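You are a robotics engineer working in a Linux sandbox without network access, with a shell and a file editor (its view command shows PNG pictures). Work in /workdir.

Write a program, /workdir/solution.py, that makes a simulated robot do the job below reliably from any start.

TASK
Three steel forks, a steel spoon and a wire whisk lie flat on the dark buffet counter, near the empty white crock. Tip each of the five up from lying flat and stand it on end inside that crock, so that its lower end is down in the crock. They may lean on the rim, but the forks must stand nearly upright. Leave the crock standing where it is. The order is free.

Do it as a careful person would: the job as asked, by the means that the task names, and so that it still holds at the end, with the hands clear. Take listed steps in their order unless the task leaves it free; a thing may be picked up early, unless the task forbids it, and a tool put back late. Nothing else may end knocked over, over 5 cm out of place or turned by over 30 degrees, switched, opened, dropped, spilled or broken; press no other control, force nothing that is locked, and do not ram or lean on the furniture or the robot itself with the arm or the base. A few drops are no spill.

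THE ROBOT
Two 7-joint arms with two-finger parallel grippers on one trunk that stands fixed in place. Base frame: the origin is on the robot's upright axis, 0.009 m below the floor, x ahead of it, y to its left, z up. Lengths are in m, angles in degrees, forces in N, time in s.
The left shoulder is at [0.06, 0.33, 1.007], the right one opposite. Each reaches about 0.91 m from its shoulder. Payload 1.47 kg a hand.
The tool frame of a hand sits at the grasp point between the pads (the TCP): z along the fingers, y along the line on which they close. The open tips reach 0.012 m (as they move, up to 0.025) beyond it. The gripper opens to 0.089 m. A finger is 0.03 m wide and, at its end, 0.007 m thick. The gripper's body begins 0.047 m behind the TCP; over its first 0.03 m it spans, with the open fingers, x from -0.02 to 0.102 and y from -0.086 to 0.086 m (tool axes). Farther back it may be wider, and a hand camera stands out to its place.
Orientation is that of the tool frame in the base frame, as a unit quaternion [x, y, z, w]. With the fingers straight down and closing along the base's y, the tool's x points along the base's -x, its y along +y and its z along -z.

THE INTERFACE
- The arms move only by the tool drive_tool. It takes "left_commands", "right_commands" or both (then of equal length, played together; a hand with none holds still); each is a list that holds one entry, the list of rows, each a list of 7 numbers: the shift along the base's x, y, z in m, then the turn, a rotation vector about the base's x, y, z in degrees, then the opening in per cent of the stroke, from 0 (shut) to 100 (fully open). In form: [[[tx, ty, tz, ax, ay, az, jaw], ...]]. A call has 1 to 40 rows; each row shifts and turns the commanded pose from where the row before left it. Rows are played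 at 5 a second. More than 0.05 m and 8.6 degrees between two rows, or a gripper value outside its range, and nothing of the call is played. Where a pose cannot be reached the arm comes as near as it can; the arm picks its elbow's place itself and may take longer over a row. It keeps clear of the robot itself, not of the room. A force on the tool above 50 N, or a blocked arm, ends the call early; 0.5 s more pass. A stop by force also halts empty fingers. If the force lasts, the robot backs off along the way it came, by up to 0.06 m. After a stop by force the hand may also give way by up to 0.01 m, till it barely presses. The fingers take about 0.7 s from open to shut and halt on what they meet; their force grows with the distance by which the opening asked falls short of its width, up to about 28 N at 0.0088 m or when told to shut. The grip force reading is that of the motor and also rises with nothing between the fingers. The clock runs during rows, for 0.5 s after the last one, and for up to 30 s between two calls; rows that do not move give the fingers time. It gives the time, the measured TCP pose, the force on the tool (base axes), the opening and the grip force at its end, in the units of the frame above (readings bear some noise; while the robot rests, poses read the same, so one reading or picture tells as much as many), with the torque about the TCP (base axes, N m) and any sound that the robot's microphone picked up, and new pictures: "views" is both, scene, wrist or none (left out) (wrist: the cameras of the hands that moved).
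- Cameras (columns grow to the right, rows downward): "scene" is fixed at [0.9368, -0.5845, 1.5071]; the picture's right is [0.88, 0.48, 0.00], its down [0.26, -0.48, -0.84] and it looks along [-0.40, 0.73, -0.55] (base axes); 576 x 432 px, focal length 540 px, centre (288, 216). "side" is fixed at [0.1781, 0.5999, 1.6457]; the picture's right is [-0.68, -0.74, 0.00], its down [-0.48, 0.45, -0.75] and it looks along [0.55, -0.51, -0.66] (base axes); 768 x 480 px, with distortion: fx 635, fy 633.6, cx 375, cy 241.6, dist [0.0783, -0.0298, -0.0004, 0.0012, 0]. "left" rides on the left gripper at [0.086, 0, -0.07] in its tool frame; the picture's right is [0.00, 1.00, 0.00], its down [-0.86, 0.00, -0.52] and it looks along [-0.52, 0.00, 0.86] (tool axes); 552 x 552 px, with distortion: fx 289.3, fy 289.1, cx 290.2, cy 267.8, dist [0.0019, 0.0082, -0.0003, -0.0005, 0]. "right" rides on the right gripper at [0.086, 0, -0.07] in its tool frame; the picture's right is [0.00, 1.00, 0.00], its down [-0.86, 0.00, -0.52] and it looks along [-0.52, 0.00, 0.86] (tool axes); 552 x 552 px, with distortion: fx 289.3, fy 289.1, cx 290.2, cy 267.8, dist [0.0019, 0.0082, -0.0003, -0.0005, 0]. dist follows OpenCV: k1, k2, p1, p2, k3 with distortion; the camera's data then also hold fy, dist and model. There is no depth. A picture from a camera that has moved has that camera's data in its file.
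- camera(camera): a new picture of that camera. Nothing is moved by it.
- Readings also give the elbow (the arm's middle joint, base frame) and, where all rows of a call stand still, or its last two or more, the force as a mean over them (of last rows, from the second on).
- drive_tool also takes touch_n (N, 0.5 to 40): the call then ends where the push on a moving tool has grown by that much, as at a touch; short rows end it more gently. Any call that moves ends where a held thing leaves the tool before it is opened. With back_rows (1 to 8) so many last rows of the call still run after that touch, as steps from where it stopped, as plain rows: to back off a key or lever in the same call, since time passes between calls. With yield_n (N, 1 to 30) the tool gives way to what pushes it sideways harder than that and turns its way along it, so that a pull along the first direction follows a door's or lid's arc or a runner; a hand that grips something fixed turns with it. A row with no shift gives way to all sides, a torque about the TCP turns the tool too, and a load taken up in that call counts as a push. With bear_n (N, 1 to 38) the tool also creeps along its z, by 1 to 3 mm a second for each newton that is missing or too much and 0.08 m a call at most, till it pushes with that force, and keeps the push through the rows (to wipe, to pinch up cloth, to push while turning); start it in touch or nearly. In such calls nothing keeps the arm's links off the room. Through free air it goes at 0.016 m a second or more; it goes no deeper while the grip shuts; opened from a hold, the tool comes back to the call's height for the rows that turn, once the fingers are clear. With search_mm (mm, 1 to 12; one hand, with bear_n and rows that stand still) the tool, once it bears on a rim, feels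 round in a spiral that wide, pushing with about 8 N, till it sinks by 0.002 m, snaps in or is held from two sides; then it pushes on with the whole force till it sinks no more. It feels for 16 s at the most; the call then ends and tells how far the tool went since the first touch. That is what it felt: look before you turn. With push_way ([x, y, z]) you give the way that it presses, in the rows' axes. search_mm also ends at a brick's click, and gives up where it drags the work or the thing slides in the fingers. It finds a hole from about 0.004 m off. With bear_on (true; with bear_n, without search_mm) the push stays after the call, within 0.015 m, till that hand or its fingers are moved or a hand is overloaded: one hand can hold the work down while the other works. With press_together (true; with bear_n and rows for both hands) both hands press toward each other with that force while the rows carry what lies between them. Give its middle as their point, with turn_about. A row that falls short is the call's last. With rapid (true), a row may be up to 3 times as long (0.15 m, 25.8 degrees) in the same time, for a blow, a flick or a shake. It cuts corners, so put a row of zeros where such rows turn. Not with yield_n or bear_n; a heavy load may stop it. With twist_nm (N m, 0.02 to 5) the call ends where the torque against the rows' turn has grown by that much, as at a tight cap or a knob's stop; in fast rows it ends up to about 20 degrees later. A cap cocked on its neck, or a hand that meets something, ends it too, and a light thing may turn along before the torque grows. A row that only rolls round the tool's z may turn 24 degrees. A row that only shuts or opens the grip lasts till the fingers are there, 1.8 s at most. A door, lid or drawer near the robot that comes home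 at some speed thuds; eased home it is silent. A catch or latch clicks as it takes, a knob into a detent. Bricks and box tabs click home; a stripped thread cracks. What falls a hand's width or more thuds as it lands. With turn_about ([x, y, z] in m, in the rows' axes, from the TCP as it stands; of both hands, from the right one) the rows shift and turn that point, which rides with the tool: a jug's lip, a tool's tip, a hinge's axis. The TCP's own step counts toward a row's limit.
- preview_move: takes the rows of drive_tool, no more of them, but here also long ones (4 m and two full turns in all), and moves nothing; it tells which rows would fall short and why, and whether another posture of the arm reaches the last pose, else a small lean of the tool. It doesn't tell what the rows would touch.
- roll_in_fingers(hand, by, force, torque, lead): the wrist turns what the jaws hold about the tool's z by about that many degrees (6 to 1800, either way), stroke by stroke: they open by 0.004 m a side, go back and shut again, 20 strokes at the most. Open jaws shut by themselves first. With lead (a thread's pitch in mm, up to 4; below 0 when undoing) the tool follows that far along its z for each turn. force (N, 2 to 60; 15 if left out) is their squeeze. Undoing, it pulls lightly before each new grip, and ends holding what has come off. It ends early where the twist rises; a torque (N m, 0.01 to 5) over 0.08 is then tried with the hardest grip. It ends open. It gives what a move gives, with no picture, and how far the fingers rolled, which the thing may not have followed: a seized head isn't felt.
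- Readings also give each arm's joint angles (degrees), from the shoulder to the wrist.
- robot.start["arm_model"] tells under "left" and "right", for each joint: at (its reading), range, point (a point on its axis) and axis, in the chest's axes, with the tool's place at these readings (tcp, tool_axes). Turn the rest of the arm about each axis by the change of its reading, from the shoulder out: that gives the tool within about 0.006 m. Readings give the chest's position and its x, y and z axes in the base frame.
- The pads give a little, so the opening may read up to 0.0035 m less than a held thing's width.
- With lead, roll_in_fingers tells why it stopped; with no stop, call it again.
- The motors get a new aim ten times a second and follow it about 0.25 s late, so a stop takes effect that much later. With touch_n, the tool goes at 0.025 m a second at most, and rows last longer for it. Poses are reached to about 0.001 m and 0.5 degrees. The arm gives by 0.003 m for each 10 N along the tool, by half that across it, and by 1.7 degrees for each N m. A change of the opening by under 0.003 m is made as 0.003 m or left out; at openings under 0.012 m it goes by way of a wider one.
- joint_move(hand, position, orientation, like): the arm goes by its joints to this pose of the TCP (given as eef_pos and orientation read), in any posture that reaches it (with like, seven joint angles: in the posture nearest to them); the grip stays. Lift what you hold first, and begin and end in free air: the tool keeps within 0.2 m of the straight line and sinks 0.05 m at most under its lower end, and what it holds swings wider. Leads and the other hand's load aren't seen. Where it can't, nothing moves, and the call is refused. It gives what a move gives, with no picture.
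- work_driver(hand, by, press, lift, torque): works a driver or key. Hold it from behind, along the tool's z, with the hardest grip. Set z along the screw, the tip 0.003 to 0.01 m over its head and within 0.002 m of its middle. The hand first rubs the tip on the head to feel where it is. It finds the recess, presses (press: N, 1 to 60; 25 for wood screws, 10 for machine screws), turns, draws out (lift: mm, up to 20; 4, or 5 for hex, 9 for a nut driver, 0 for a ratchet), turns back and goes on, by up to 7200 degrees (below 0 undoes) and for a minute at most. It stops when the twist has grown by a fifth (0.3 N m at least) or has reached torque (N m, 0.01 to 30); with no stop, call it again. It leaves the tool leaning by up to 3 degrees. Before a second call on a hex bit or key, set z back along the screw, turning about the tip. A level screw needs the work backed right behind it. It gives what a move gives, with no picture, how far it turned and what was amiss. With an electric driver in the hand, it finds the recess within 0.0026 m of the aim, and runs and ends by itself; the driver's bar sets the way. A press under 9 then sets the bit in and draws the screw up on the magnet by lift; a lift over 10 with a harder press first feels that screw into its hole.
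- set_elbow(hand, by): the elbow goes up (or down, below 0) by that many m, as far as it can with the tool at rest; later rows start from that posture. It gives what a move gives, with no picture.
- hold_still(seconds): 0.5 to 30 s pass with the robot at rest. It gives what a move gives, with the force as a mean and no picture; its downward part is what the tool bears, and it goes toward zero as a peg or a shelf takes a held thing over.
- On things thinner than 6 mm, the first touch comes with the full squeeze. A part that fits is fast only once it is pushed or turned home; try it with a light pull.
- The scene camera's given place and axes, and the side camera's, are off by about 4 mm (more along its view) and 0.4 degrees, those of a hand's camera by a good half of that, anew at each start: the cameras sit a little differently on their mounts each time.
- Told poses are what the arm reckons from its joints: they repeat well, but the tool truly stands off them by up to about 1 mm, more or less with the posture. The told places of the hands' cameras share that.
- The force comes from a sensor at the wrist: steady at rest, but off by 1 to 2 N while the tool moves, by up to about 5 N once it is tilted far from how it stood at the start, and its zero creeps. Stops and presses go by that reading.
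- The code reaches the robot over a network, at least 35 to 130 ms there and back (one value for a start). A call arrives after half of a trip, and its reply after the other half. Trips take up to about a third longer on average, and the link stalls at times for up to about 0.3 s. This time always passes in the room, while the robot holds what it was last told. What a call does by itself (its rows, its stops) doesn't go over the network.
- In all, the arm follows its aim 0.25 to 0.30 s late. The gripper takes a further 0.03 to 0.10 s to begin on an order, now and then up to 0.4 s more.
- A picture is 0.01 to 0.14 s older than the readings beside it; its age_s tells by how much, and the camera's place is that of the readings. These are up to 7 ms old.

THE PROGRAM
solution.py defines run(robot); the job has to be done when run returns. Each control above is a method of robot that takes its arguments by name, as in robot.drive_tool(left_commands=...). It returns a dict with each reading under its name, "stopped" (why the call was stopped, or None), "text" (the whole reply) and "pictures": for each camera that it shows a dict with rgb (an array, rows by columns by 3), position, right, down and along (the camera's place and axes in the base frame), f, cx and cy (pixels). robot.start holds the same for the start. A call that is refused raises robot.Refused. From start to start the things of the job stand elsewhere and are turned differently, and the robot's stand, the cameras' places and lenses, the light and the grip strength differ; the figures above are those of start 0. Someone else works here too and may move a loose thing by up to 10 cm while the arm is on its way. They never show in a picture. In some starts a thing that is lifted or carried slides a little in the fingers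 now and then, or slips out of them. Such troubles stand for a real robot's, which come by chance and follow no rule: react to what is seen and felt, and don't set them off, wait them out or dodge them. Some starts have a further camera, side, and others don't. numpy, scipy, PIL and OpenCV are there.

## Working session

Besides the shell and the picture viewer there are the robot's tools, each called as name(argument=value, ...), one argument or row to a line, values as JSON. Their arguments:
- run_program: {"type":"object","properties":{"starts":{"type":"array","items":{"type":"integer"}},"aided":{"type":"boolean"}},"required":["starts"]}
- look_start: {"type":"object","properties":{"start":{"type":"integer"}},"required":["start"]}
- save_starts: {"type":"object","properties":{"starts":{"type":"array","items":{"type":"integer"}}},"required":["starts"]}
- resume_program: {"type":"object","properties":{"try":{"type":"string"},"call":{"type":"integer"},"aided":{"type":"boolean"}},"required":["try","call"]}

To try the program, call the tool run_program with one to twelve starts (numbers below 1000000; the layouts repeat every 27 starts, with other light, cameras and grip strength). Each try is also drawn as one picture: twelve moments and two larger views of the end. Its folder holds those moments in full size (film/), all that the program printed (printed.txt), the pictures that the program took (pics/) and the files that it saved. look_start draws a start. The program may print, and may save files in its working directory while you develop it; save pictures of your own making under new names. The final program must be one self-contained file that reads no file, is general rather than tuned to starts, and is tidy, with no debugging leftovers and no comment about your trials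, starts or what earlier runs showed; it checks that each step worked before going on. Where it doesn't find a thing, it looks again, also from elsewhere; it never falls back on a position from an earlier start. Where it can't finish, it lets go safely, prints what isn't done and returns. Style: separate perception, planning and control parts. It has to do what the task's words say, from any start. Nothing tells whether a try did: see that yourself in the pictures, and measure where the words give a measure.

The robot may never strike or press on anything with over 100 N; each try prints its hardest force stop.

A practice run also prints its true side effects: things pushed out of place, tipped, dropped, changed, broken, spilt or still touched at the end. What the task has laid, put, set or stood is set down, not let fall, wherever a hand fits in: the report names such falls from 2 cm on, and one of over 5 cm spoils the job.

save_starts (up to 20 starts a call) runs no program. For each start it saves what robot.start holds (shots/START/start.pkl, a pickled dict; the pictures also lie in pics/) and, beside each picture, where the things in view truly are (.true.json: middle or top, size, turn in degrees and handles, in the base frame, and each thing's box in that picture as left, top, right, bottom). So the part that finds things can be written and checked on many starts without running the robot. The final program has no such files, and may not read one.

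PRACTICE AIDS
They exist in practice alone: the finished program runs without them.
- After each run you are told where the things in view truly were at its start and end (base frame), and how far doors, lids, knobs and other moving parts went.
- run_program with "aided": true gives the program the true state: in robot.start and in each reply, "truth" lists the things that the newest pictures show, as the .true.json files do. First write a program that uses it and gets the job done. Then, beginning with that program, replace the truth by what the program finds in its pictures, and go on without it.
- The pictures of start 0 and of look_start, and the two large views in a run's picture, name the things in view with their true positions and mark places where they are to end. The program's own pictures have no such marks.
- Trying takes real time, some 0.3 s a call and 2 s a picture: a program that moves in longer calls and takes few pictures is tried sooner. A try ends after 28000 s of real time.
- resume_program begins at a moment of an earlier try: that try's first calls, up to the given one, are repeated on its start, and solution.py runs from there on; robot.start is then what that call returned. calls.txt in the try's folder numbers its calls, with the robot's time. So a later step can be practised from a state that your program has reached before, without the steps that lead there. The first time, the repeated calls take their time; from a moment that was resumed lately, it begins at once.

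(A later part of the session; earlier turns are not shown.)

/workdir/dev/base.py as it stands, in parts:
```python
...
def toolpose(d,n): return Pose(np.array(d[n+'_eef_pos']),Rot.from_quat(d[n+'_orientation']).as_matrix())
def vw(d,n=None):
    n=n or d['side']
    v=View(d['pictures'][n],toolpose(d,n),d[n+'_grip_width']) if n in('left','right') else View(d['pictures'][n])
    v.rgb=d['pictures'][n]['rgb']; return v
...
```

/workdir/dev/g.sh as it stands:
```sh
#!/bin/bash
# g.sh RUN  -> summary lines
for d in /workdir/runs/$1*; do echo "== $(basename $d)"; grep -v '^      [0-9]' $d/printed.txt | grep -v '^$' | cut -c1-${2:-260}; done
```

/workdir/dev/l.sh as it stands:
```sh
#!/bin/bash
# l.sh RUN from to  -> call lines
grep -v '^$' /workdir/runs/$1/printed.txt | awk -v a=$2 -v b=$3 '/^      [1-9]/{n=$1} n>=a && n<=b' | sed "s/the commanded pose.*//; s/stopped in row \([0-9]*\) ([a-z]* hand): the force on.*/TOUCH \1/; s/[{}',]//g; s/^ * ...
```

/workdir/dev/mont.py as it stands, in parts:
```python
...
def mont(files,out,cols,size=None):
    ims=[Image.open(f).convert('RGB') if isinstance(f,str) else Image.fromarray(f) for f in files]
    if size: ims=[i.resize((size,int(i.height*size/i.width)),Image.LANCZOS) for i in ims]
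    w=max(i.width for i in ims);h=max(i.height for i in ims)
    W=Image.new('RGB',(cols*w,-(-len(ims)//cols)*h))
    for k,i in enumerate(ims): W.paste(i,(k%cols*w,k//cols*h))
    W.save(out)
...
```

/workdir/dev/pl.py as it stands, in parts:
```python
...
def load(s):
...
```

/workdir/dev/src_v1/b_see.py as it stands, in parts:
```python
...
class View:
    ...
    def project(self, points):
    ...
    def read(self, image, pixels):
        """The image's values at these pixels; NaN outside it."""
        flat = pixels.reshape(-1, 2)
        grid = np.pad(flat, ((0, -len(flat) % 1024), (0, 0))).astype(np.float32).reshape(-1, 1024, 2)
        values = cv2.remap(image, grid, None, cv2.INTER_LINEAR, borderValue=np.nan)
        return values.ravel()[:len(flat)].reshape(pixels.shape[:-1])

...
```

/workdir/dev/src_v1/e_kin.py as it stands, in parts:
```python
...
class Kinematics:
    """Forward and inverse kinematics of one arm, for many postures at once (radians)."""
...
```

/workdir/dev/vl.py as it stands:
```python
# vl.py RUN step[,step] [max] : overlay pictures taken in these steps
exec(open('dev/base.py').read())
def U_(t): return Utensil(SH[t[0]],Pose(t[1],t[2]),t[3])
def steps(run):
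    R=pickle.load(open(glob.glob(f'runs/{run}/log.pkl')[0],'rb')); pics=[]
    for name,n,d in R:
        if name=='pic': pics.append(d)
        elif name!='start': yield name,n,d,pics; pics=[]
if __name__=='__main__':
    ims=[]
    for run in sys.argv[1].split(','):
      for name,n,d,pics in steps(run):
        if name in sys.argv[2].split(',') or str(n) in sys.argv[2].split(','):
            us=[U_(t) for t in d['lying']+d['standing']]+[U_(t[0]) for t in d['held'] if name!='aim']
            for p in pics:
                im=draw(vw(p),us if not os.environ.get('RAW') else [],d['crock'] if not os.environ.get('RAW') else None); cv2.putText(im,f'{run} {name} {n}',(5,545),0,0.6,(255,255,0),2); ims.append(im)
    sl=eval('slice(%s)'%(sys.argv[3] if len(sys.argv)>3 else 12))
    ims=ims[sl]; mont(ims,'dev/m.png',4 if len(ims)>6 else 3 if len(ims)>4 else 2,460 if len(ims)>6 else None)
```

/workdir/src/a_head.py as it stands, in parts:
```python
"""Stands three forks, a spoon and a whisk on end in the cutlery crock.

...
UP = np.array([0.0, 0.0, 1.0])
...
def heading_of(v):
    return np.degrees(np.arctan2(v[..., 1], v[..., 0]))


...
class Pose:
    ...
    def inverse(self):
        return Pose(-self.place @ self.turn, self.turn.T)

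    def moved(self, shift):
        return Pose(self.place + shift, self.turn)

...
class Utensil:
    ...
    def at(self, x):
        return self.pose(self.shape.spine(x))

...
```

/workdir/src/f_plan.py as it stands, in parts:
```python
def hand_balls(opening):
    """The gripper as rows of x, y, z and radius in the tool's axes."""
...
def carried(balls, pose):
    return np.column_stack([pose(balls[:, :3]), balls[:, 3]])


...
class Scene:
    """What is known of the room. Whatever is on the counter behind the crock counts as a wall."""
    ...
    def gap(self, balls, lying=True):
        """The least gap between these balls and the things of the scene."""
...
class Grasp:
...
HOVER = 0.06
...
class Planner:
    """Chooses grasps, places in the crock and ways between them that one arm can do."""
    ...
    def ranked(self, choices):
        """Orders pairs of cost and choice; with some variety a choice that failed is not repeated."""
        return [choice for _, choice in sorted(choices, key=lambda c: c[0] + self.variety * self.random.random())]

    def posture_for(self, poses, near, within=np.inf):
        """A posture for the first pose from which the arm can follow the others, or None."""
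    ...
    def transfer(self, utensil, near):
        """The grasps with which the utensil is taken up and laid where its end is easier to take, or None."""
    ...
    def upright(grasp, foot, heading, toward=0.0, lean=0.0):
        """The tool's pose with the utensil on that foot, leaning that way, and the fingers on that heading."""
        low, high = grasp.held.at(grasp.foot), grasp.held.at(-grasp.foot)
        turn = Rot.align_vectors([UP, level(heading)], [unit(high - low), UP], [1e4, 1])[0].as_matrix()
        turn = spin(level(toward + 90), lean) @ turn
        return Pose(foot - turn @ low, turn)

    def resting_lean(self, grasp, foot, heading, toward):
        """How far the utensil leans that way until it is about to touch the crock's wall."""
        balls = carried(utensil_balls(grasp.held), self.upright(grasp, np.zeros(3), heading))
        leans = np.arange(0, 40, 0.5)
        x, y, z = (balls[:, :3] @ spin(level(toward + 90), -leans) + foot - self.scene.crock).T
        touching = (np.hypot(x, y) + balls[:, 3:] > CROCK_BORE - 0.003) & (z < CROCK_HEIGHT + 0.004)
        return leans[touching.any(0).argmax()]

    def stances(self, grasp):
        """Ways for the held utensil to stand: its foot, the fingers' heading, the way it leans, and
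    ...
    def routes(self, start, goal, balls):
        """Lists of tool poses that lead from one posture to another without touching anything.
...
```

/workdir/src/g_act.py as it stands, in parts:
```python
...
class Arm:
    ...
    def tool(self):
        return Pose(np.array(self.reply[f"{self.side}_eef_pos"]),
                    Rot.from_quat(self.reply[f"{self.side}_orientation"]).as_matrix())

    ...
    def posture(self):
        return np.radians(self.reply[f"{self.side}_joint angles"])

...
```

```bash
cd /workdir; dev/g.sh 019 170 | grep -v '^# pick'
```

```text
== 019_start0
# survey crock [0.8821 0.0679 0.8575] edge 0.25 -3 w [0.766, 0.307, 0.857] -149 s0.82 | f [0.705, 0.148, 0.857] -3 s0.87 | f [0.743, -0.008, 0.857] -2 s0.81 | s [0.725, -
Trying again: stopped in row 7 (left hand): the held thing left the tool; the commanded pose is now the measured one
# survey crock [0.8821 0.0679 0.8595] edge 0.25 -3 w [0.763, 0.304, 0.859] -150 s0.80 | f [0.705, 0.148, 0.859] -3 s0.87 | f [0.742, -0.008, 0.859] -2 s0.80 | s [0.662, -
Trying again: stopped in row 9 (left hand): the held thing left the tool; the commanded pose is now the measured one
# survey crock [0.8821 0.0679 0.8595] edge 0.25 -3 w [0.763, 0.304, 0.859] -150 s0.78 | f [0.705, 0.148, 0.859] -3 s0.87 | f [0.742, -0.008, 0.859] -2 s0.81 | s [0.672, -
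# inspect score 0.64 shift [ 4. -0.  0.] turn [-1.  5.  1.] err [-1 -1 -5] t92
# inspect score 0.68 shift [ 2. -0. -1.] turn [2. 5. 0.] err [ 0 -1 -3] t95
# confirm [-45, -10, -45, 5, 8] dz -4 s[-10   1  -1] t79
Trying again: the whisk is no longer where it was
# survey crock [0.8821 0.0679 0.8595] edge 0.25 -3 w [0.813, 0.248, 0.859] -135 s0.78 | f [0.705, 0.148, 0.859] -3 s0.84 | f [0.742, -0.008, 0.859] -2 s0.79 | f [0.701, 0
# inspect score 0.60 shift [-0.  0. -3.] turn [ 1. -3. -2.] err [-9  5  1] t101
Trying again: no free place was found in the crock
== 019_start10
# survey crock [0.7759 0.08   0.848 ] edge 0.238 -5 w [0.672, 0.349, 0.848] -164 s0.73 | f [0.61, 0.138, 0.848] -4 s0.85 | f [0.603, 0.051, 0.848] -17 s0.79 | f [0.666, 0
# inspect score 0.40 shift [-3.  0. -2.] turn [ 1. -0.  0.] err [-2  5  3] t91
# inspect score 0.73 shift [-2.  0. -3.] turn [4. 1. 0.] err [-1  1  1] t92
# inspect score 0.68 shift [ 2.  0. -3.] turn [5. 4. 0.] err [ 1 -2 -3] t90
# inspect score 0.68 shift [ 4.  0. -1.] turn [6. 6. 0.] err [ 2 -2 -6] t88
# confirm [-45, -40, -45, 9, 0] dz -3 s[-4  0 -3] t80
# inspect score 0.69 shift [ 2.  0. -4.] turn [ -1. -21.  -0.] err [-4  4  1] t88
# PREVIEW left hand would fall short: row 11, 12 (row 11: the arm is stretched; short by 0.012 m and 3.0 degrees; another posture of the arm reaches the last pose)
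# PREVIEW left hand would fall short: row 12, 13 (row 12: the arm is stretched; short by 0.01 m and 1.0 degrees; another posture of the arm reaches the last pose)
# PREVIEW left hand would fall short: row 14, 15, 16 (row 14: the arm is stretched; short by 0.009 m and 1.0 degrees; another posture of the arm reaches the last pose)
Trying again: no free way was found for the arm
== 019_start16
# survey crock [0.7866 0.3064 0.8574] edge 0.25 6 w [0.66, 0.509, 0.857] 41 s0.78 | f [0.607, 0.287, 0.857] 6 s0.79 | f [0.599, 0.356, 0.857] 6 s0.78 | s [0.658, 0.12, 0.
Trying again: the spoon is no longer where it was
# survey crock [0.7859 0.3058 0.8578] edge 0.25 6 w [0.662, 0.509, 0.858] 39 s0.80 | f [0.599, 0.357, 0.858] 6 s0.85 | s [0.722, 0.086, 0.858] -168 s0.80 | f [0.633, 0.23
# inspect score 0.62 shift [-1. -0. -1.] turn [2. 1. 0.] err [ 0  2 -2] t92
# inspect score 0.78 shift [-1. -0. -1.] turn [2. 2. 0.] err [ 0  2 -1] t91
# confirm [-45, -40, -45, 9, 0] dz -2 s[-2  4 -1] t82
# inspect score 0.23 shift [-2. -0.  1.] turn [-1. -9. -3.] err [-24   2   2] t90
# inspect score 0.46 shift [-1. -0. -6.] turn [ -1. -20.  -4.] err [-9  3 -6] t100
# inspect score 0.62 shift [ 3. -0. -7.] turn [ -0. -23.   1.] err [-6 -2 -2] t97
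# inspect score 0.54 shift [ 3. -0. -7.] turn [ -0. -23.   0.] err [-5 -1 -2] t86
# confirm [45, 0, 45, 8, 0] dz -1 s[-3  4 -1] t82 | w[ -7 -10   3] t80
# inspect score 0.69 shift [-4. -0. -0.] turn [1. 1. 1.] err [-4  2  2] t90
# inspect score 0.56 shift [-2. -0. -2.] turn [4. 1. 0.] err [0 1 0] t90
# confirm [180, -38, 140, 3, 0] dz 2 s[-3  4 -1] t82 | w[ -7 -10   3] t80 | f[ 7 -7  3] t100
Trying again: stopped in row 18 (left hand): the held thing left the tool; the commanded pose is now the measured one
# survey crock [0.7859 0.3058 0.8552] edge 0.25 6 f [0.629, 0.229, 0.855] 47 s0.63
# inspect score 0.58 shift [-1.  0. -1.] turn [-1.  3.  0.] err [ 1  2 -1] t88
# inspect score 0.59 shift [ 0.  0. -0.] turn [1. 4. 0.] err [ 2  0 -2] t85
# confirm [-112, 10, -169, 6, 0] dz 0 s[-3  4 -1] t82 | w[ -7 -10   3] t80 | f[ 7 -7  3] t100 | f[10  2  1] t96
== 019_start2
# survey crock [0.8211 0.15   0.8564] edge 0.25 -3 w [0.715, 0.408, 0.856] -16 s0.82 | f [0.659, 0.26, 0.856] -133 s0.86 | f [0.64, 0.16, 0.856] -3 s0.82 | f [0.636, 0.09
# inspect score 0.51 shift [-0. -0.  1.] turn [1. 1. 0.] err [-3  4 -2] t93
# inspect score 0.71 shift [ 0. -0.  3.] turn [2. 4. 1.] err [-2  2 -4] t91
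# inspect score 0.70 shift [-1. -0.  3.] turn [4. 4. 1.] err [-2  3 -3] t95
# confirm [-45, -30, -45, 8, 8] dz -2 s[-4  4  0] t81
# inspect score 0.56 shift [-4. -0. -1.] turn [ -1. -11.   1.] err [-5  0 -1] t78
# inspect score 0.55 shift [-4. -0. -2.] turn [  1. -10.   2.] err [-5 -1 -1] t87
# confirm [45, 0, 45, 8, 0] dz 0 s[-4  4  0] t81 | w[-8 -9  2] t82
# inspect score 0.64 shift [ 1. -0. -1.] turn [-1.  2.  0.] err [ 0  1 -2] t88
# inspect score 0.60 shift [ 1. -0. -1.] turn [-1.  2. -0.] err [ 1  0 -2] t92
# confirm [108, -40, 141, 5, 8] dz 0 s[-4  4  0] t81 | w[-8 -9  2] t82 | f[ 5 -6  2] t98
Trying again: the fingers missed the fork
# survey crock [0.8211 0.15   0.8559] edge 0.25 -3 f [0.674, 0.213, 0.856] -8 s0.86 | f [0.636, 0.09, 0.856] -3 s0.86
Trying again: stopped in row 5 (left hand): the held thing left the tool; the commanded pose is now the measured one
# survey crock [0.8211 0.15   0.8559] edge 0.25 -3 f [0.636, 0.09, 0.856] -3 s0.86 | f [0.635, 0.205, 0.856] -7 s0.84
# inspect score 0.63 shift [-1.  0. -0.] turn [-3.  2.  1.] err [ 0 -1 -2] t89
# inspect score 0.69 shift [ 5.  0. -2.] turn [-2.  8.  1.] err [10  4 -9] t93
# inspect score 0.67 shift [ 5.  0. -2.] turn [1. 8. 1.] err [  9   4 -10] t88
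Trying again: stopped in row 7 (left hand): the force on the tool changed by as much as was asked; the commanded pose now lies on the row's line, as far along as the tool
== 019_start5
# survey crock [0.7808 0.0335 0.8541] edge 0.225 -7 w [0.727, 0.318, 0.854] 167 s0.79 | f [0.631, 0.098, 0.854] -6 s0.87 | f [0.73, 0.182, 0.854] 39 s0.83 | f [0.623, 0.0
Trying again: the spoon is no longer where it was
# survey crock [0.7802 0.0337 0.8549] edge 0.225 -7 w [0.732, 0.319, 0.855] 167 s0.76 | s [0.702, -0.091, 0.855] -37 s0.88 | f [0.73, 0.183, 0.855] 39 s0.87 | f [0.623, 0
# inspect score 0.58 shift [ 2. -0. -0.] turn [-2.  1. -0.] err [-1  1 -6] t90
# inspect score 0.66 shift [ 1. -0. -1.] turn [-2.  0. -0.] err [ 0  0 -5] t96
# confirm [-45, -40, -45, 8, 8] dz -4 s[-2  2 -3] t81
# inspect score 0.63 shift [ 6. -0.  4.] turn [ -1. -22.   2.] err [-28  20  -6] t103
# inspect score 0.38 shift [ 7. -0.  5.] turn [ -2. -28.   5.] err [-17  11 -11] t82
Trying again: no free place was found in the crock
== 019_start6
# survey crock [0.8131 0.1272 0.8446] edge 0.235 -3 w [0.741, 0.354, 0.845] 151 s0.74 | f [0.651, 0.162, 0.845] -4 s0.85 | s [0.637, 0.003, 0.845] -4 s0.79 | f [0.646, 0.
# inspect score 0.55 shift [-0. -0. -0.] turn [ 2. -1.  1.] err [-2  4 -2] t90
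# inspect score 0.72 shift [-1. -0. -1.] turn [1. 0. 1.] err [ 0  2 -2] t97
# confirm [-45, -40, -45, 9, 8] dz -2 s[-1  2  0] t83
Trying again: the whisk is no longer where it was
# survey crock [0.8131 0.1272 0.8463] edge 0.235 -3 w [0.744, 0.29, 0.846] 160 s0.69 | f [0.67, 0.234, 0.846] -8 s0.88 | f [0.646, 0.093, 0.846] -4 s0.84 | f [0.651, 0.16
# inspect score 0.61 shift [-1.  0. -2.] turn [-1. -2. -1.] err [ 2  5 -2] t75
Trying again: no free place was found in the crock
== 019_start7
# survey crock [0.7949 0.3483 0.8392] edge 0.252 7 w [0.645, 0.5, 0.839] 7 s0.79 | f [0.615, 0.328, 0.839] 7 s0.84 | f [0.647, 0.241, 0.839] -4 s0.81 | s [0.656, 0.123, 0
# inspect score 0.55 shift [ 2. -0. -1.] turn [-0.  2. -0.] err [ 0  1 -3] t91
# inspect score 0.74 shift [ 1. -0.  0.] turn [ 1.  4. -0.] err [ 1 -1 -3] t89
# inspect score 0.74 shift [ 6. -0.  0.] turn [-1.  7. -0.] err [ 3 -3 -8] t87
# inspect score 0.73 shift [ 2. -0.  1.] turn [-2.  4. -0.] err [ 0 -1 -3] t84
# confirm [-45, -40, -45, 9, 0] dz -9 s[-3  1  0] t76
# inspect score 0.46 shift [-1.  0. -2.] turn [ -1. -10.   1.] err [-5 -1 -4] t78
# inspect score 0.60 shift [-0.  0. -4.] turn [ -1. -11.   1.] err [-2 -1 -5] t87
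# inspect score 0.61 shift [-1.  0. -3.] turn [ -3. -12.   0.] err [-2 -1 -5] t86
# confirm [45, 0, 45, 8, 0] dz -4 s[-3  1  0] t76 | w[-5 -5 -2] t80
# inspect score 0.64 shift [ 1.  0. -3.] turn [ 2.  4. -1.] err [ 6  0 -2] t88
# inspect score 0.59 shift [ 0.  0. -2.] turn [ 1.  5. -1.] err [ 7  0 -1] t100
# confirm [108, 0, 179, 7, 16] dz -1 s[-3  1  0] t76 | w[-5 -5 -2] t80 | f[14  2  0] t97
# inspect score 0.63 shift [-3. -0. -2.] turn [-0.  0. -1.] err [ 0 -1  1] t89
# inspect score 0.63 shift [ 0. -0. -3.] turn [-1.  1. -0.] err [ 1  1 -2] t88
# confirm [-112, 40, -139, 5, 0] dz 2 s[-3  1  0] t76 | w[-5 -5 -2] t80 | f[14  2  0] t97 | f[7 6 2] t98
Trying again: nothing that is left can be taken
# survey crock [0.7949 0.3483 0.8426] edge 0.252 7 f [0.606, 0.397, 0.843] 6 s0.86
Trying again: nothing that is left can be taken
# survey crock [0.7949 0.3483 0.8426] edge 0.252 7 f [0.607, 0.397, 0.843] 6 s0.87
Trying again: nothing that is left can be taken
# survey crock [0.7949 0.3483 0.8426] edge 0.252 7 f [0.606, 0.397, 0.843] 6 s0.87
Trying again: nothing that is left can be taken
# survey crock [0.7949 0.3483 0.8426] edge 0.252 7 f [0.606, 0.397, 0.843] 7 s0.87
Trying again: nothing that is left can be taken
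# survey crock [0.7949 0.3483 0.8426] edge 0.252 7 f [0.607, 0.397, 0.843] 7 s0.86
Trying again: nothing that is left can be taken
# survey crock [0.7949 0.3483 0.8426] edge 0.252 7 f [0.606, 0.397, 0.843] 6 s0.87
Trying again: nothing that is left can be taken
# survey crock [0.7949 0.3483 0.8426] edge 0.252 7 f [0.607, 0.397, 0.843] 7 s0.87
== 019_start8
# survey crock [ 0.6985 -0.4421  0.861 ] edge 0.25 -46 w [0.787, -0.215, 0.861] -72 s0.70 | f [0.715, -0.31, 0.861] -44 s0.81 | f [0.53, -0.382, 0.861] 125 s0.80 | s [0.5
# inspect score 0.67 shift [-4. -0. -1.] turn [-0.  3.  0.] err [-1  3  3] t94
# inspect score 0.76 shift [ 2. -0. -1.] turn [2. 5. 1.] err [-1  0 -2] t91
# inspect score 0.77 shift [ 3. -0. -1.] turn [3. 5. 1.] err [ 0  1 -3] t89
# confirm [-45, -40, -45, 9, 0] dz -2 s[-2  5  0] t79
# inspect score 0.53 shift [ 2. -0.  0.] turn [  1. -13.  -3.] err [-5  3  3] t79
# inspect score 0.59 shift [ 3. -0.  3.] turn [  1. -14.  -2.] err [-7  1  1] t86
# confirm [45, 0, 45, 8, 0] dz -0 s[-2  5  0] t79 | w[-12  -4   4] t81
Trying again: no free way was found for the arm
# survey crock [ 0.6985 -0.4421  0.8533] edge 0.25 -46 f [0.53, -0.381, 0.853] 125 s0.83 | f [0.715, -0.31, 0.853] -44 s0.83 | f [0.574, -0.31, 0.853] -46 s0.63
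# inspect score 0.70 shift [ 5.  0. -1.] turn [3. 1. 0.] err [-2 -1 -4] t88
# inspect score 0.69 shift [4. 0. 0.] turn [ 0.  5. -1.] err [ 3  0 -2] t94
# inspect score 0.73 shift [ 7.  0. -0.] turn [-2.  6. -1.] err [ 6  1 -5] t91
# inspect score 0.75 shift [6. 0. 0.] turn [-3.  6. -1.] err [ 5  1 -4] t90
# confirm [-112, 10, -167, 6, 8] dz -4 s[-2  5  0] t79 | w[-12  -4   4] t81 | f[-32 -13   8] t57
Trying again: no free way was found for the arm
# survey crock [ 0.6985 -0.4421  0.8533] edge 0.25 -46 f [0.716, -0.31, 0.853] -44 s0.83 | f [0.575, -0.31, 0.853] -46 s0.63
Trying again: no free way was found for the arm
# survey crock [ 0.6985 -0.4421  0.8533] edge 0.25 -46 f [0.716, -0.31, 0.853] -44 s0.83 | f [0.574, -0.31, 0.853] -46 s0.63
Trying again: no free way was found for the arm
# survey crock [ 0.6985 -0.4421  0.8533] edge 0.25 -46 f [0.715, -0.31, 0.853] -44 s0.83 | f [0.575, -0.311, 0.853] -46 s0.63
Trying again: no free way was found for the arm
# survey crock [ 0.6985 -0.4421  0.8533] edge 0.25 -46 f [0.715, -0.31, 0.853] -44 s0.82 | f [0.574, -0.311, 0.853] -46 s0.62
Trying again: no free way was found for the arm
# survey crock [ 0.6985 -0.4421  0.8533] edge 0.25 -46 f [0.715, -0.31, 0.853] -44 s0.82 | f [0.574, -0.31, 0.853] -46 s0.63
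Trying again: no free way was found for the arm
# survey crock [ 0.6985 -0.4421  0.8533] edge 0.25 -46 f [0.716, -0.31, 0.853] -44 s0.83 | f [0.574, -0.31, 0.853] -46 s0.63
Trying again: no free way was found for the arm
# survey crock [ 0.6985 -0.4421  0.8533] edge 0.25 -46 f [0.715, -0.31, 0.853] -44 s0.83 | f [0.574, -0.31, 0.853] -47 s0.63
Trying again: no free way was found for the arm
# survey crock [ 0.6985 -0.4421  0.8533] edge 0.25 -46 f [0.716, -0.31, 0.853] -44 s0.83 | f [0.574, -0.311, 0.853] -46 s0.63
```

```bash
cd /workdir && python3 dev/vl.py 019_start8 inspect 6,14 && grep -n '^#' runs/019_start8/printed.txt | cut -c1-60 | sed -n 9,20p
```

```text
97:# inspect score 0.53 shift [ 2. -0.  0.] turn [  1. -13. 
103:# inspect score 0.59 shift [ 3. -0.  3.] turn [  1. -14.
122:# confirm [45, 0, 45, 8, 0] dz -0 s[-2  5  0] t79 | w[-1
132:# survey crock [ 0.6985 -0.4421  0.8533] edge 0.25 -46 f
145:# pick f [0.534, -0.385, 0.853] 124 s0.83 aim 0.91 st -0
164:# pick f [0.511, -0.341, 0.853] -46 s0.00 aim 0.84 st -0
170:# inspect score 0.70 shift [ 5.  0. -1.] turn [3. 1. 0.]
176:# inspect score 0.69 shift [4. 0. 0.] turn [ 0.  5. -1.]
181:# inspect score 0.73 shift [ 7.  0. -0.] turn [-2.  6. -
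186:# inspect score 0.75 shift [6. 0. 0.] turn [-3.  6. -1.]
204:# confirm [-112, 10, -167, 6, 8] dz -4 s[-2  5  0] t79 |
214:# survey crock [ 0.6985 -0.4421  0.8533] edge 0.25 -46 f
```

View /workdir/dev/m.png

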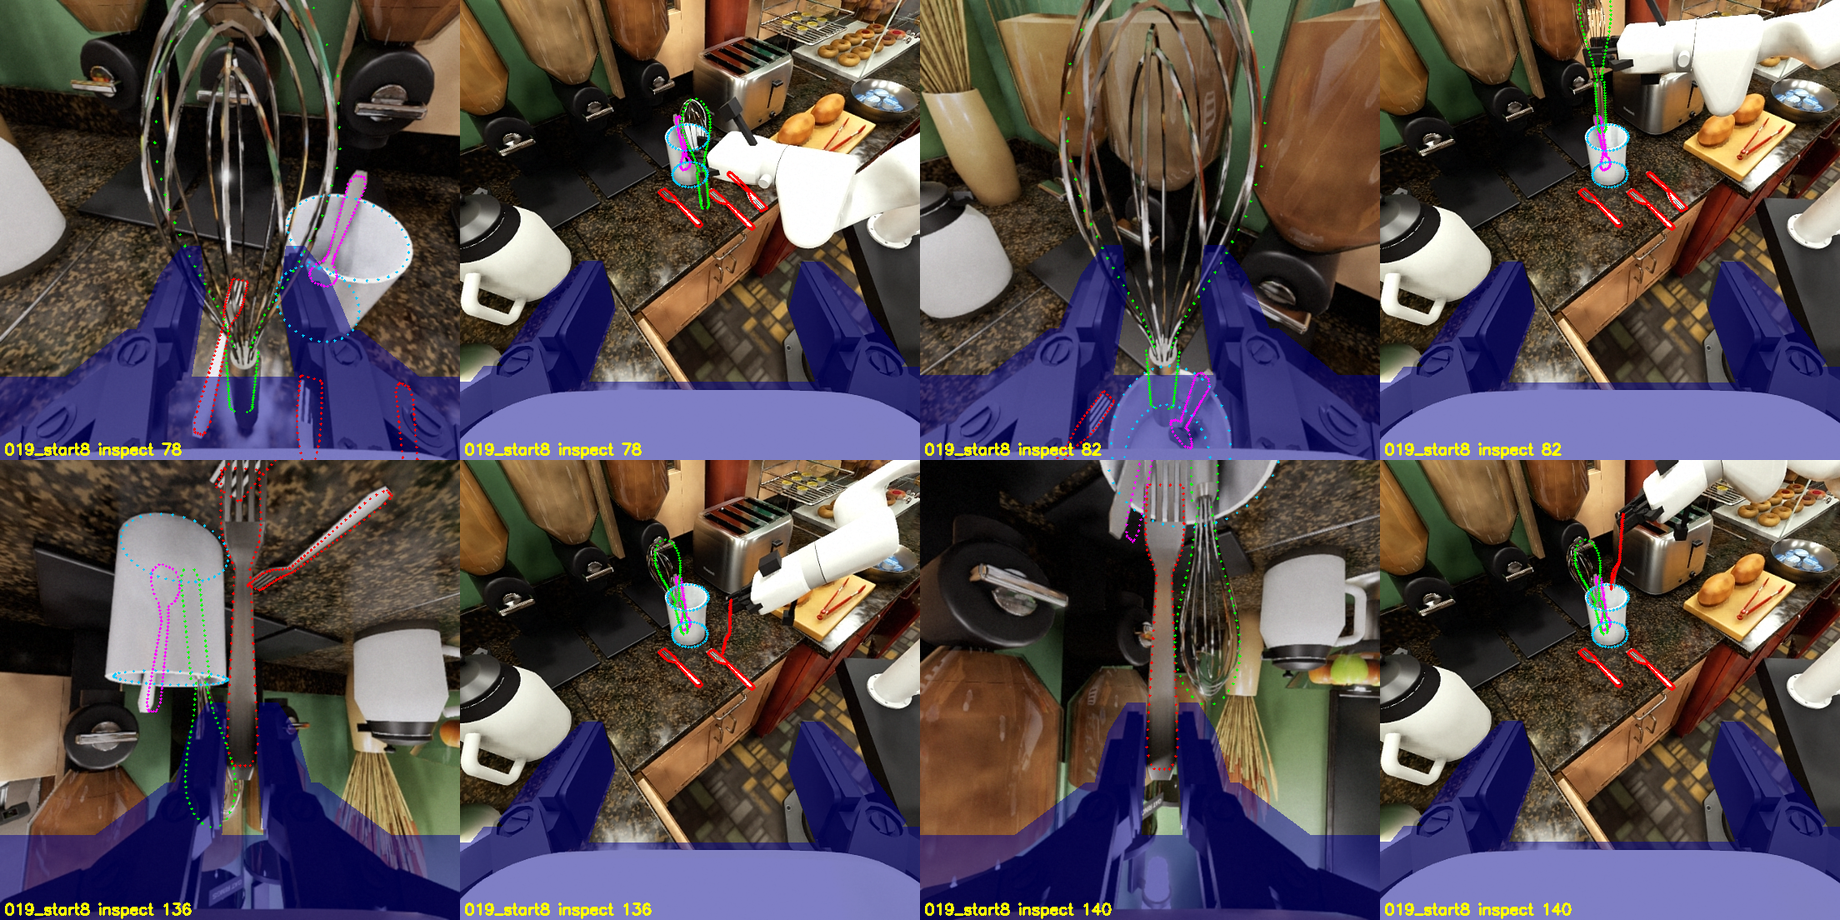

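```bash
cd /workdir && cat > dev/crop.py <<'E'
exec(open('dev/vl.py').read().split("if __name__")[0])
ims=[]
for run in sys.argv[1].split(','):
    for name,n,d,pics in steps(run):
        if name=='inspect' and d['held'][0][0][0] in sys.argv[2]:
            u=U_(d['held'][0][0]); v=vw(pics[-1]); c=v.project(u.pose.place).astype(int); R=int(os.environ.get('R',75))
            im=cv2.getRectSubPix(v.rgb,(2*R,2*R),tuple(map(float,c))); im=cv2.resize(im,(300,300),interpolation=cv2.INTER_CUBIC)
            for p in (v.project(u.at(np.array([u.shape.x[0],u.shape.x[-1]])))-c)*150/R+150: cv2.circle(im,tuple(p.round().astype(int).tolist()),3,(255,0,0),-1)
            cv2.putText(im,f'{run[9:]} {n}',(5,295),0,0.5,(255,255,0),1); ims.append(im)
mont(ims[:24],'dev/m.png',6,None)
E
python3 dev/crop.py 019_start8,019_start2,019_start5,019_start16 fork,whisk
```

```text
(no output)
```

View /workdir/dev/m.png

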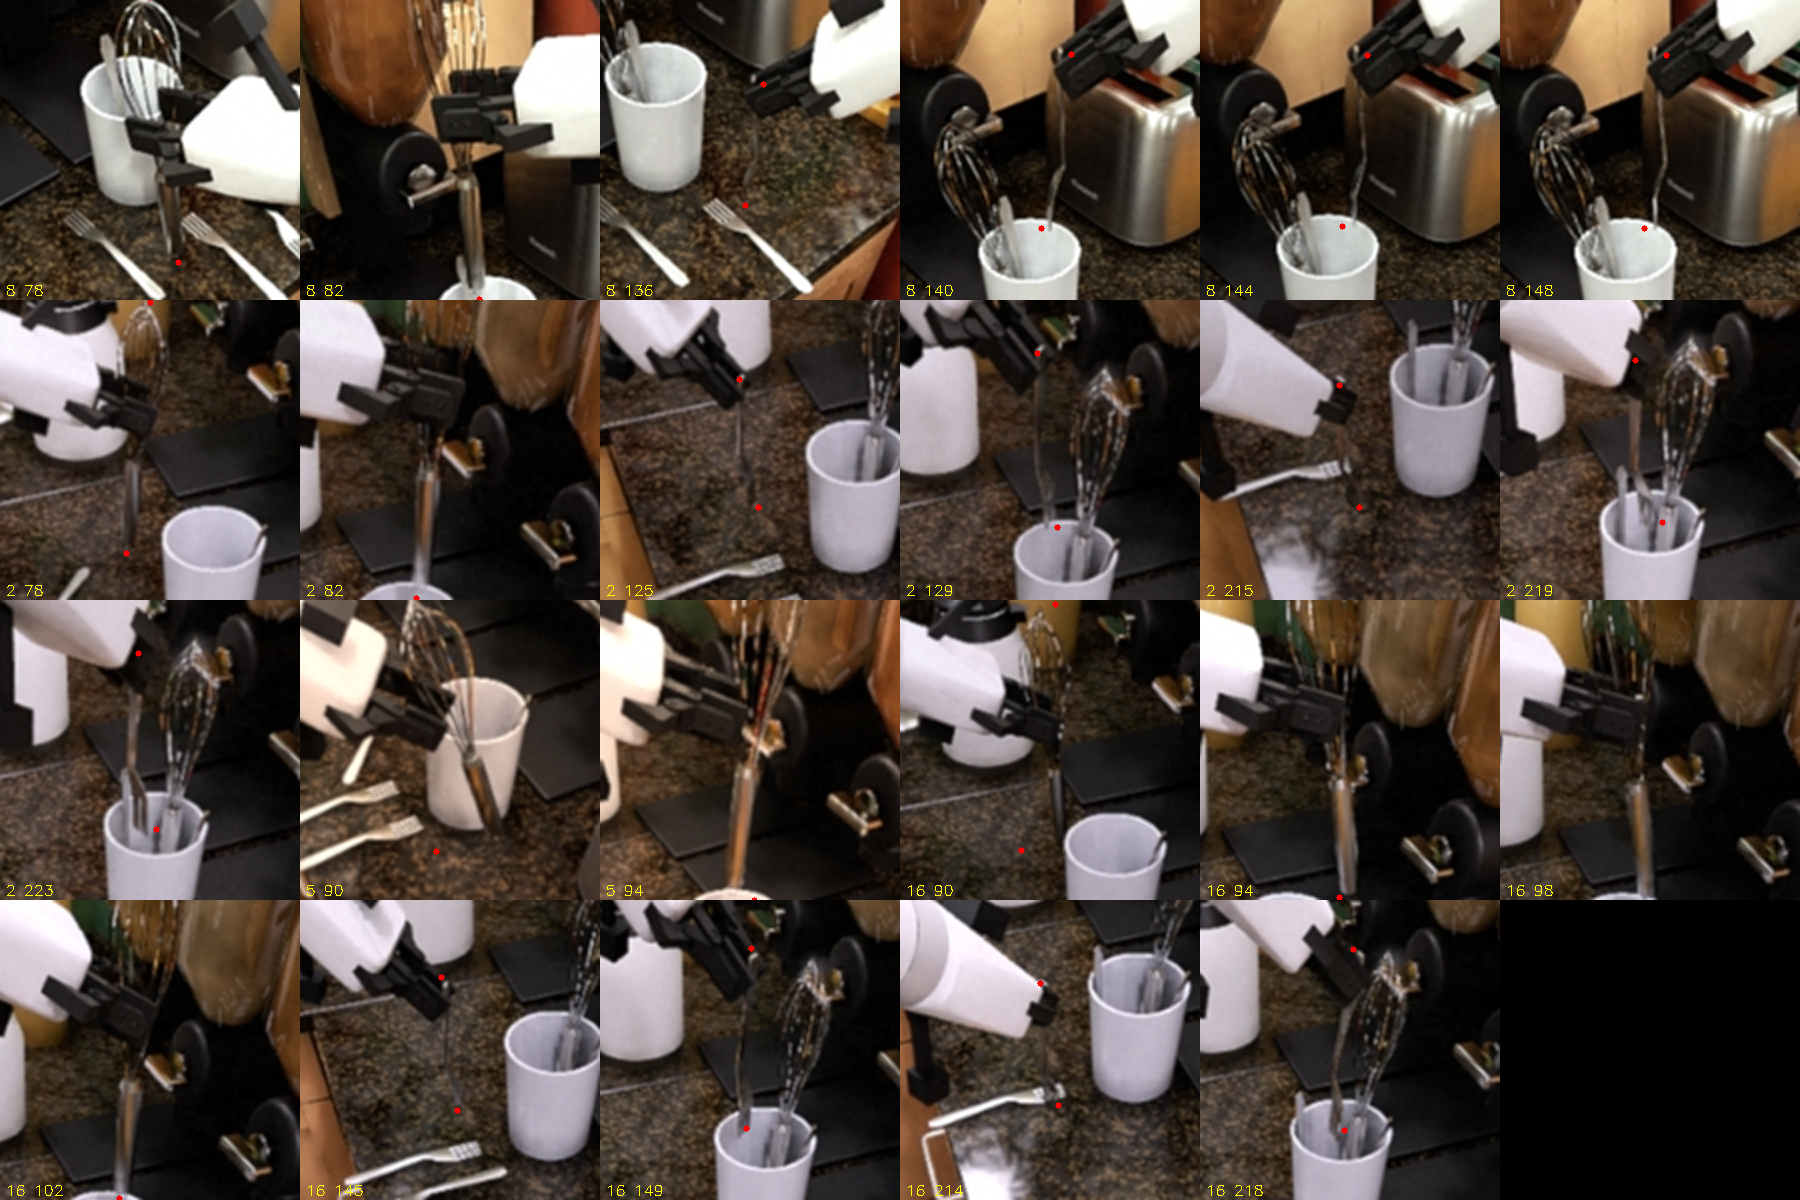

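```bash
cd /workdir && cat > dev/rp.py <<'E'
exec(open('dev/vl.py').read().split("if __name__")[0])
def replay(run,name,k):
    R=pickle.load(open(f'runs/{run}/log.pkl','rb')); start=R[0][2]
    i=[i for i,r in enumerate(R) if r[0]==name][k]; d=R[i][2]
    side=min(('left','right'),key=lambda n:np.linalg.norm(Kinematics(start,n).shoulder-d['crock'])); other='left' if side=='right' else 'right'
    p=[r[2] for r in R[:i] if r[0]=='pic'][-1]
    sc=Scene(Pose(*d['counter']),d['crock'],[U_(t) for t in d['lying']],[U_(t) for t in d['standing']],carried(hand_balls(0.0887)+[0,0,0,0.04],toolpose(p,other)))
    P=Planner(Kinematics(start,side),sc); tool=toolpose(p,side); g=None
    if d['held']:
        u=U_(d['held'][0][0]); g=Grasp(tool,Utensil(u.shape,tool.inverse()@u.pose),d['held'][0][1],0.06)
    return P,g,np.radians(p[side+'_joint angles']),d
E
cat > dev/t1.py <<'E'
exec(open('dev/rp.py').read())
np.set_printoptions(precision=3,suppress=True,linewidth=200)
for run in ('019_start6','019_start0','019_start5'):
    P,g,q,d=replay(run,'inspect',-1); print(run,np.degrees(q).round(),'fingers z',P.upright(g,np.zeros(3),0).turn[:,2],P.upright(g,np.zeros(3),0).turn[:,0],g.station)
    n=0
    for cost,foot,heading,toward,guided in P.ranked(P.stances(g))[:8]:
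        lean=guided*P.resting_lean(g,foot,heading,toward); last=P.upright(g,foot,heading,toward,lean)
        w=[P.upright(g,foot+0.145*UP,heading,P.outward,-t) for t in(0,8,16)]
        print('  ',round(heading-P.outward),lean,round(P.scene.gap(carried(hand_balls(g.width+g.slack),last),False),4),[P.posture_for([x],q,2.0) is not None for x in w+[last]])
P,g,q,d=replay('019_start8','survey',-1)
for u in P.scene.lying:
    a,b=P.transfer(u,q); print(u.pose.place,np.degrees(q).round(),np.degrees(a.posture).round(),a.tool.turn[:,2],len(list(P.routes(q,a.posture,hand_balls(0.0887)))),len(list(P.routes(q,a.posture,hand_balls(0.03)))),P.scene.gap(carried(hand_balls(0.0887),a.tool.moved(HOVER*UP))))
for s in (5,6,10,0,2):
    P,g,q,d=replay(f'019_start{s}','survey',0); print(s,P.scene.counter.place,heading_of(P.scene.counter.turn[:,0]),[(t['name'],t['centre'],t.get('yaw')) for t in d['truth'] if t['name'] in('granola dispenser','cutlery crock')], P.scene.counter.inverse()([t['centre'] for t in d['truth'] if t['name'] in('granola dispenser','granola dispenser knob')] or [0,0,0]))
E
python3 dev/t1.py; dev/l.sh 019_start8 94 108; python3 dev/vl.py 019_start16 survey -3,None
```

```text
019_start6 [-157.  -50.  119.   80.  -67.  -71.  -98.] fingers z [ 0.995  0.    -0.096] [-0.096 -0.022 -0.995] 0.04
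   0 8.4 -0.001 [False, False, False, False]
   -10 8.4 0.0037 [False, False, False, False]
   10 8.4 -0.0053 [False, False, False, False]
   0 6.3 0.0012 [False, False, False, False]
   -20 8.4 0.0088 [False, False, False, False]
   20 8.4 -0.0088 [False, False, False, False]
   -10 6.3 0.0052 [False, False, False, False]
   10 6.3 -0.0024 [False, False, False, False]
019_start0 [-144.  -61.  108.   56.   86.   56.  138.] fingers z [ 0.888 -0.    -0.46 ] [-0.46  -0.045 -0.887] 0.04
   0 8.4 0.0155 [False, False, False, False]
   -10 8.4 0.0173 [False, False, False, False]
   10 8.4 0.016 [False, False, False, False]
   0 6.3 0.0127 [False, False, False, False]
   -20 8.4 0.0209 [False, False, False, False]
   20 8.4 0.0163 [False, False, False, False]
   -10 6.3 0.0158 [False, False, False, False]
   10 6.3 0.0119 [False, False, False, False]
019_start5 [-146.  -48.  119.   48.  -86.  -48.  -59.] fingers z [ 0.85   0.    -0.527] [-0.525  0.1   -0.845] 0.04
   0 8.4 0.0208 [False, False, False, False]
   -10 8.4 0.023 [False, False, False, False]
   10 8.4 0.0191 [False, False, False, False]
   0 6.3 0.019 [False, False, False, False]
   -20 8.4 0.0261 [False, False, False, False]
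   20 8.4 0.0174 [False, False, False, False]
   -10 6.3 0.0214 [False, False, False, False]
   10 6.3 0.017 [False, False, False, False]
[ 0.716 -0.31   0.853] [ 26. -65. -21. 157. -40.  54.  35.] [ 3. 40. -1. 65.  1. 75. 46.] [ 0.  0. -1.] 0 0 0.02144345469025458
[ 0.574 -0.311  0.853] [ 26. -65. -21. 157. -40.  54.  35.] [  4.  10.  -2. 110.   0.  60.  48.] [ 0.  0. -1.] 6 6 0.022055024810056573
5 [0.557 0.054 0.854] -6.543547181132982 [('cutlery crock', [0.778, 0.034, 0.922], -5.0)] [-0.547 -0.117 -0.854]
6 [0.578 0.135 0.845] -3.1105724245205537 [('cutlery crock', [0.811, 0.13, 0.913], 76.0)] [[0.393 0.    0.2  ]]
10 [0.539 0.094 0.848] -4.611956149817518 [('cutlery crock', [0.777, 0.078, 0.914], -90.0)] [-0.529 -0.137 -0.848]
0 [0.632 0.076 0.857] -3.0995696431736013 [('cutlery crock', [0.882, 0.067, 0.927], -3.0)] [[ 0.394 -0.026  0.202]]
2 [0.571 0.159 0.856] -3.1434541103024127 [('cutlery crock', [0.82, 0.15, 0.923], -3.0)] [[ 0.393 -0.025  0.199]]
94 drive r views: wrist t 170.3 [0.6501 -0.3725 1.0728] F [-0.1 0.2 0.3] w 0.0883 q [-4 -4 2 122 -37 22 49]  
96 drive r  t 172.7 [0.6286 -0.4912 1.0733] F [0.0 0.4 0.1] w 0.0883 q [0 -4 -17 121 34 23 -47]  
97 drive r views: wrist t 173.5 [0.6287 -0.4911 1.073] F [0.3 0.2 0.1] w 0.0883 q [0 -4 -17 121 34 23 -47]  
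# confirm [45 0 45 8 0] dz -0 s[-2  5  0] t79 | w[-12  -4   4] t81
98 drive r  t 175.4 [0.6293 -0.4907 1.1132] F [0.1 -0.2 0.1] w 0.0883 q [-2 -6 -16 117 28 28 -40]  
Trying again: no free way was found for the arm
99 drive r  t 176.7 [0.6293 -0.4908 1.1128] F [0.0 0.0 0.2] w 0.0883 q [-1 -6 -16 117 28 28 -40]  
101 drive r  t 180.4 [0.6501 -0.1129 1.0743] F [-0.1 -0.2 0.5] w 0.0883 q [14 8 13 103 -35 43 56]  
102 drive r views: wrist t 181.3 [0.6499 -0.1132 1.0739] F [0.3 -0.1 0.0] w 0.0883 q [14 8 13 103 -35 42 56]  
104 drive r  t 183.9 [0.5063 -0.2518 1.0726] F [0.2 0.1 0.2] w 0.0888 q [12 -32 1 147 -41 25 55]  
105 drive r views: wrist t 184.7 [0.5066 -0.2514 1.0727] F [0.2 0.1 0.0] w 0.0883 q [12 -32 1 147 -41 25 55]  
107 drive r  t 187.2 [0.3921 -0.3637 1.0734] F [0.3 0.2 0.1] w 0.0888 q [17 -62 -15 158 -30 49 28]  
108 drive r views: wrist t 188.0 [0.3924 -0.3639 1.0733] F [0.0 -0.1 0.0] w 0.0883 q [17 -62 -15 158 -30 49 28]  
# survey crock [ 0.6985 -0.4421  0.8533] edge 0.25 -46 f [0.53 -0.381 0.853] 125 s0.83 | f [0.715 -0.31 0.853] -44 s0.83 | f [0.574 -0.31 0.853] -46 s0.63
```

View /workdir/dev/m.png

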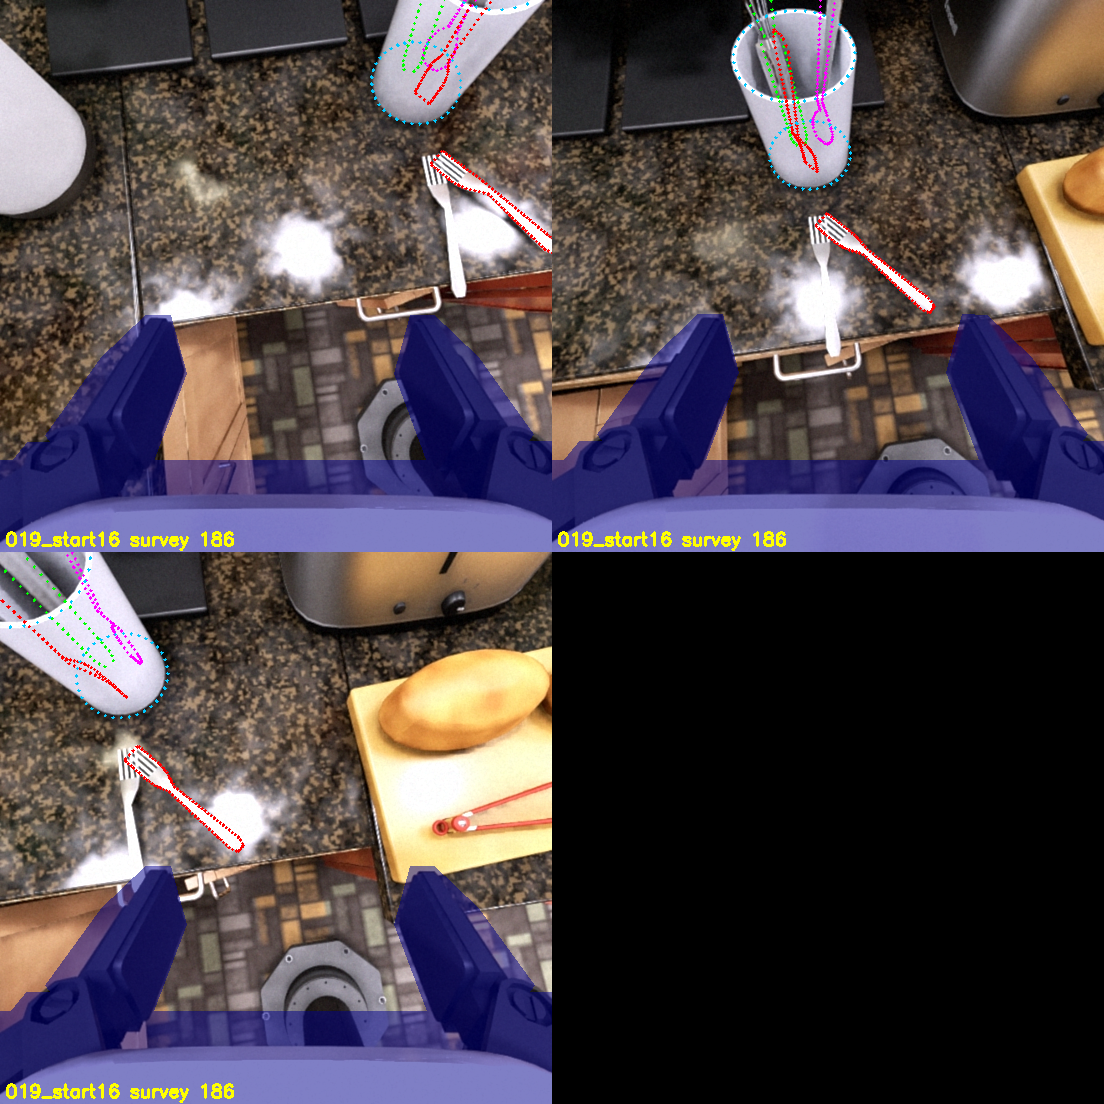

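```bash
cd /workdir && cat > dev/crop2.py <<'E'
exec(open('dev/vl.py').read().split("if __name__")[0])
ims=[]
for run in sys.argv[1].split(','):
    for name,n,d,pics in steps(run):
        if name=='confirm':
          for p in [pics[0]]+pics[2:]:
            v=vw(p); c=v.project(d['crock']+0.13*UP).astype(int); R=int(os.environ.get('R',125))
            if p is pics[0]: c=np.array([276,276]); R=276
            im=cv2.getRectSubPix(v.rgb,(2*R,2*R),tuple(map(float,c))); im=cv2.resize(im,(310,310),interpolation=cv2.INTER_CUBIC)
            cv2.putText(im,f'{run[9:]} {n}',(5,305),0,0.5,(255,255,0),1); ims.append(im)
mont(ims[:24],'dev/m.png',6,None)
E
python3 dev/crop2.py 019_start8,019_start7,019_start2
```

```text
(no output)
```

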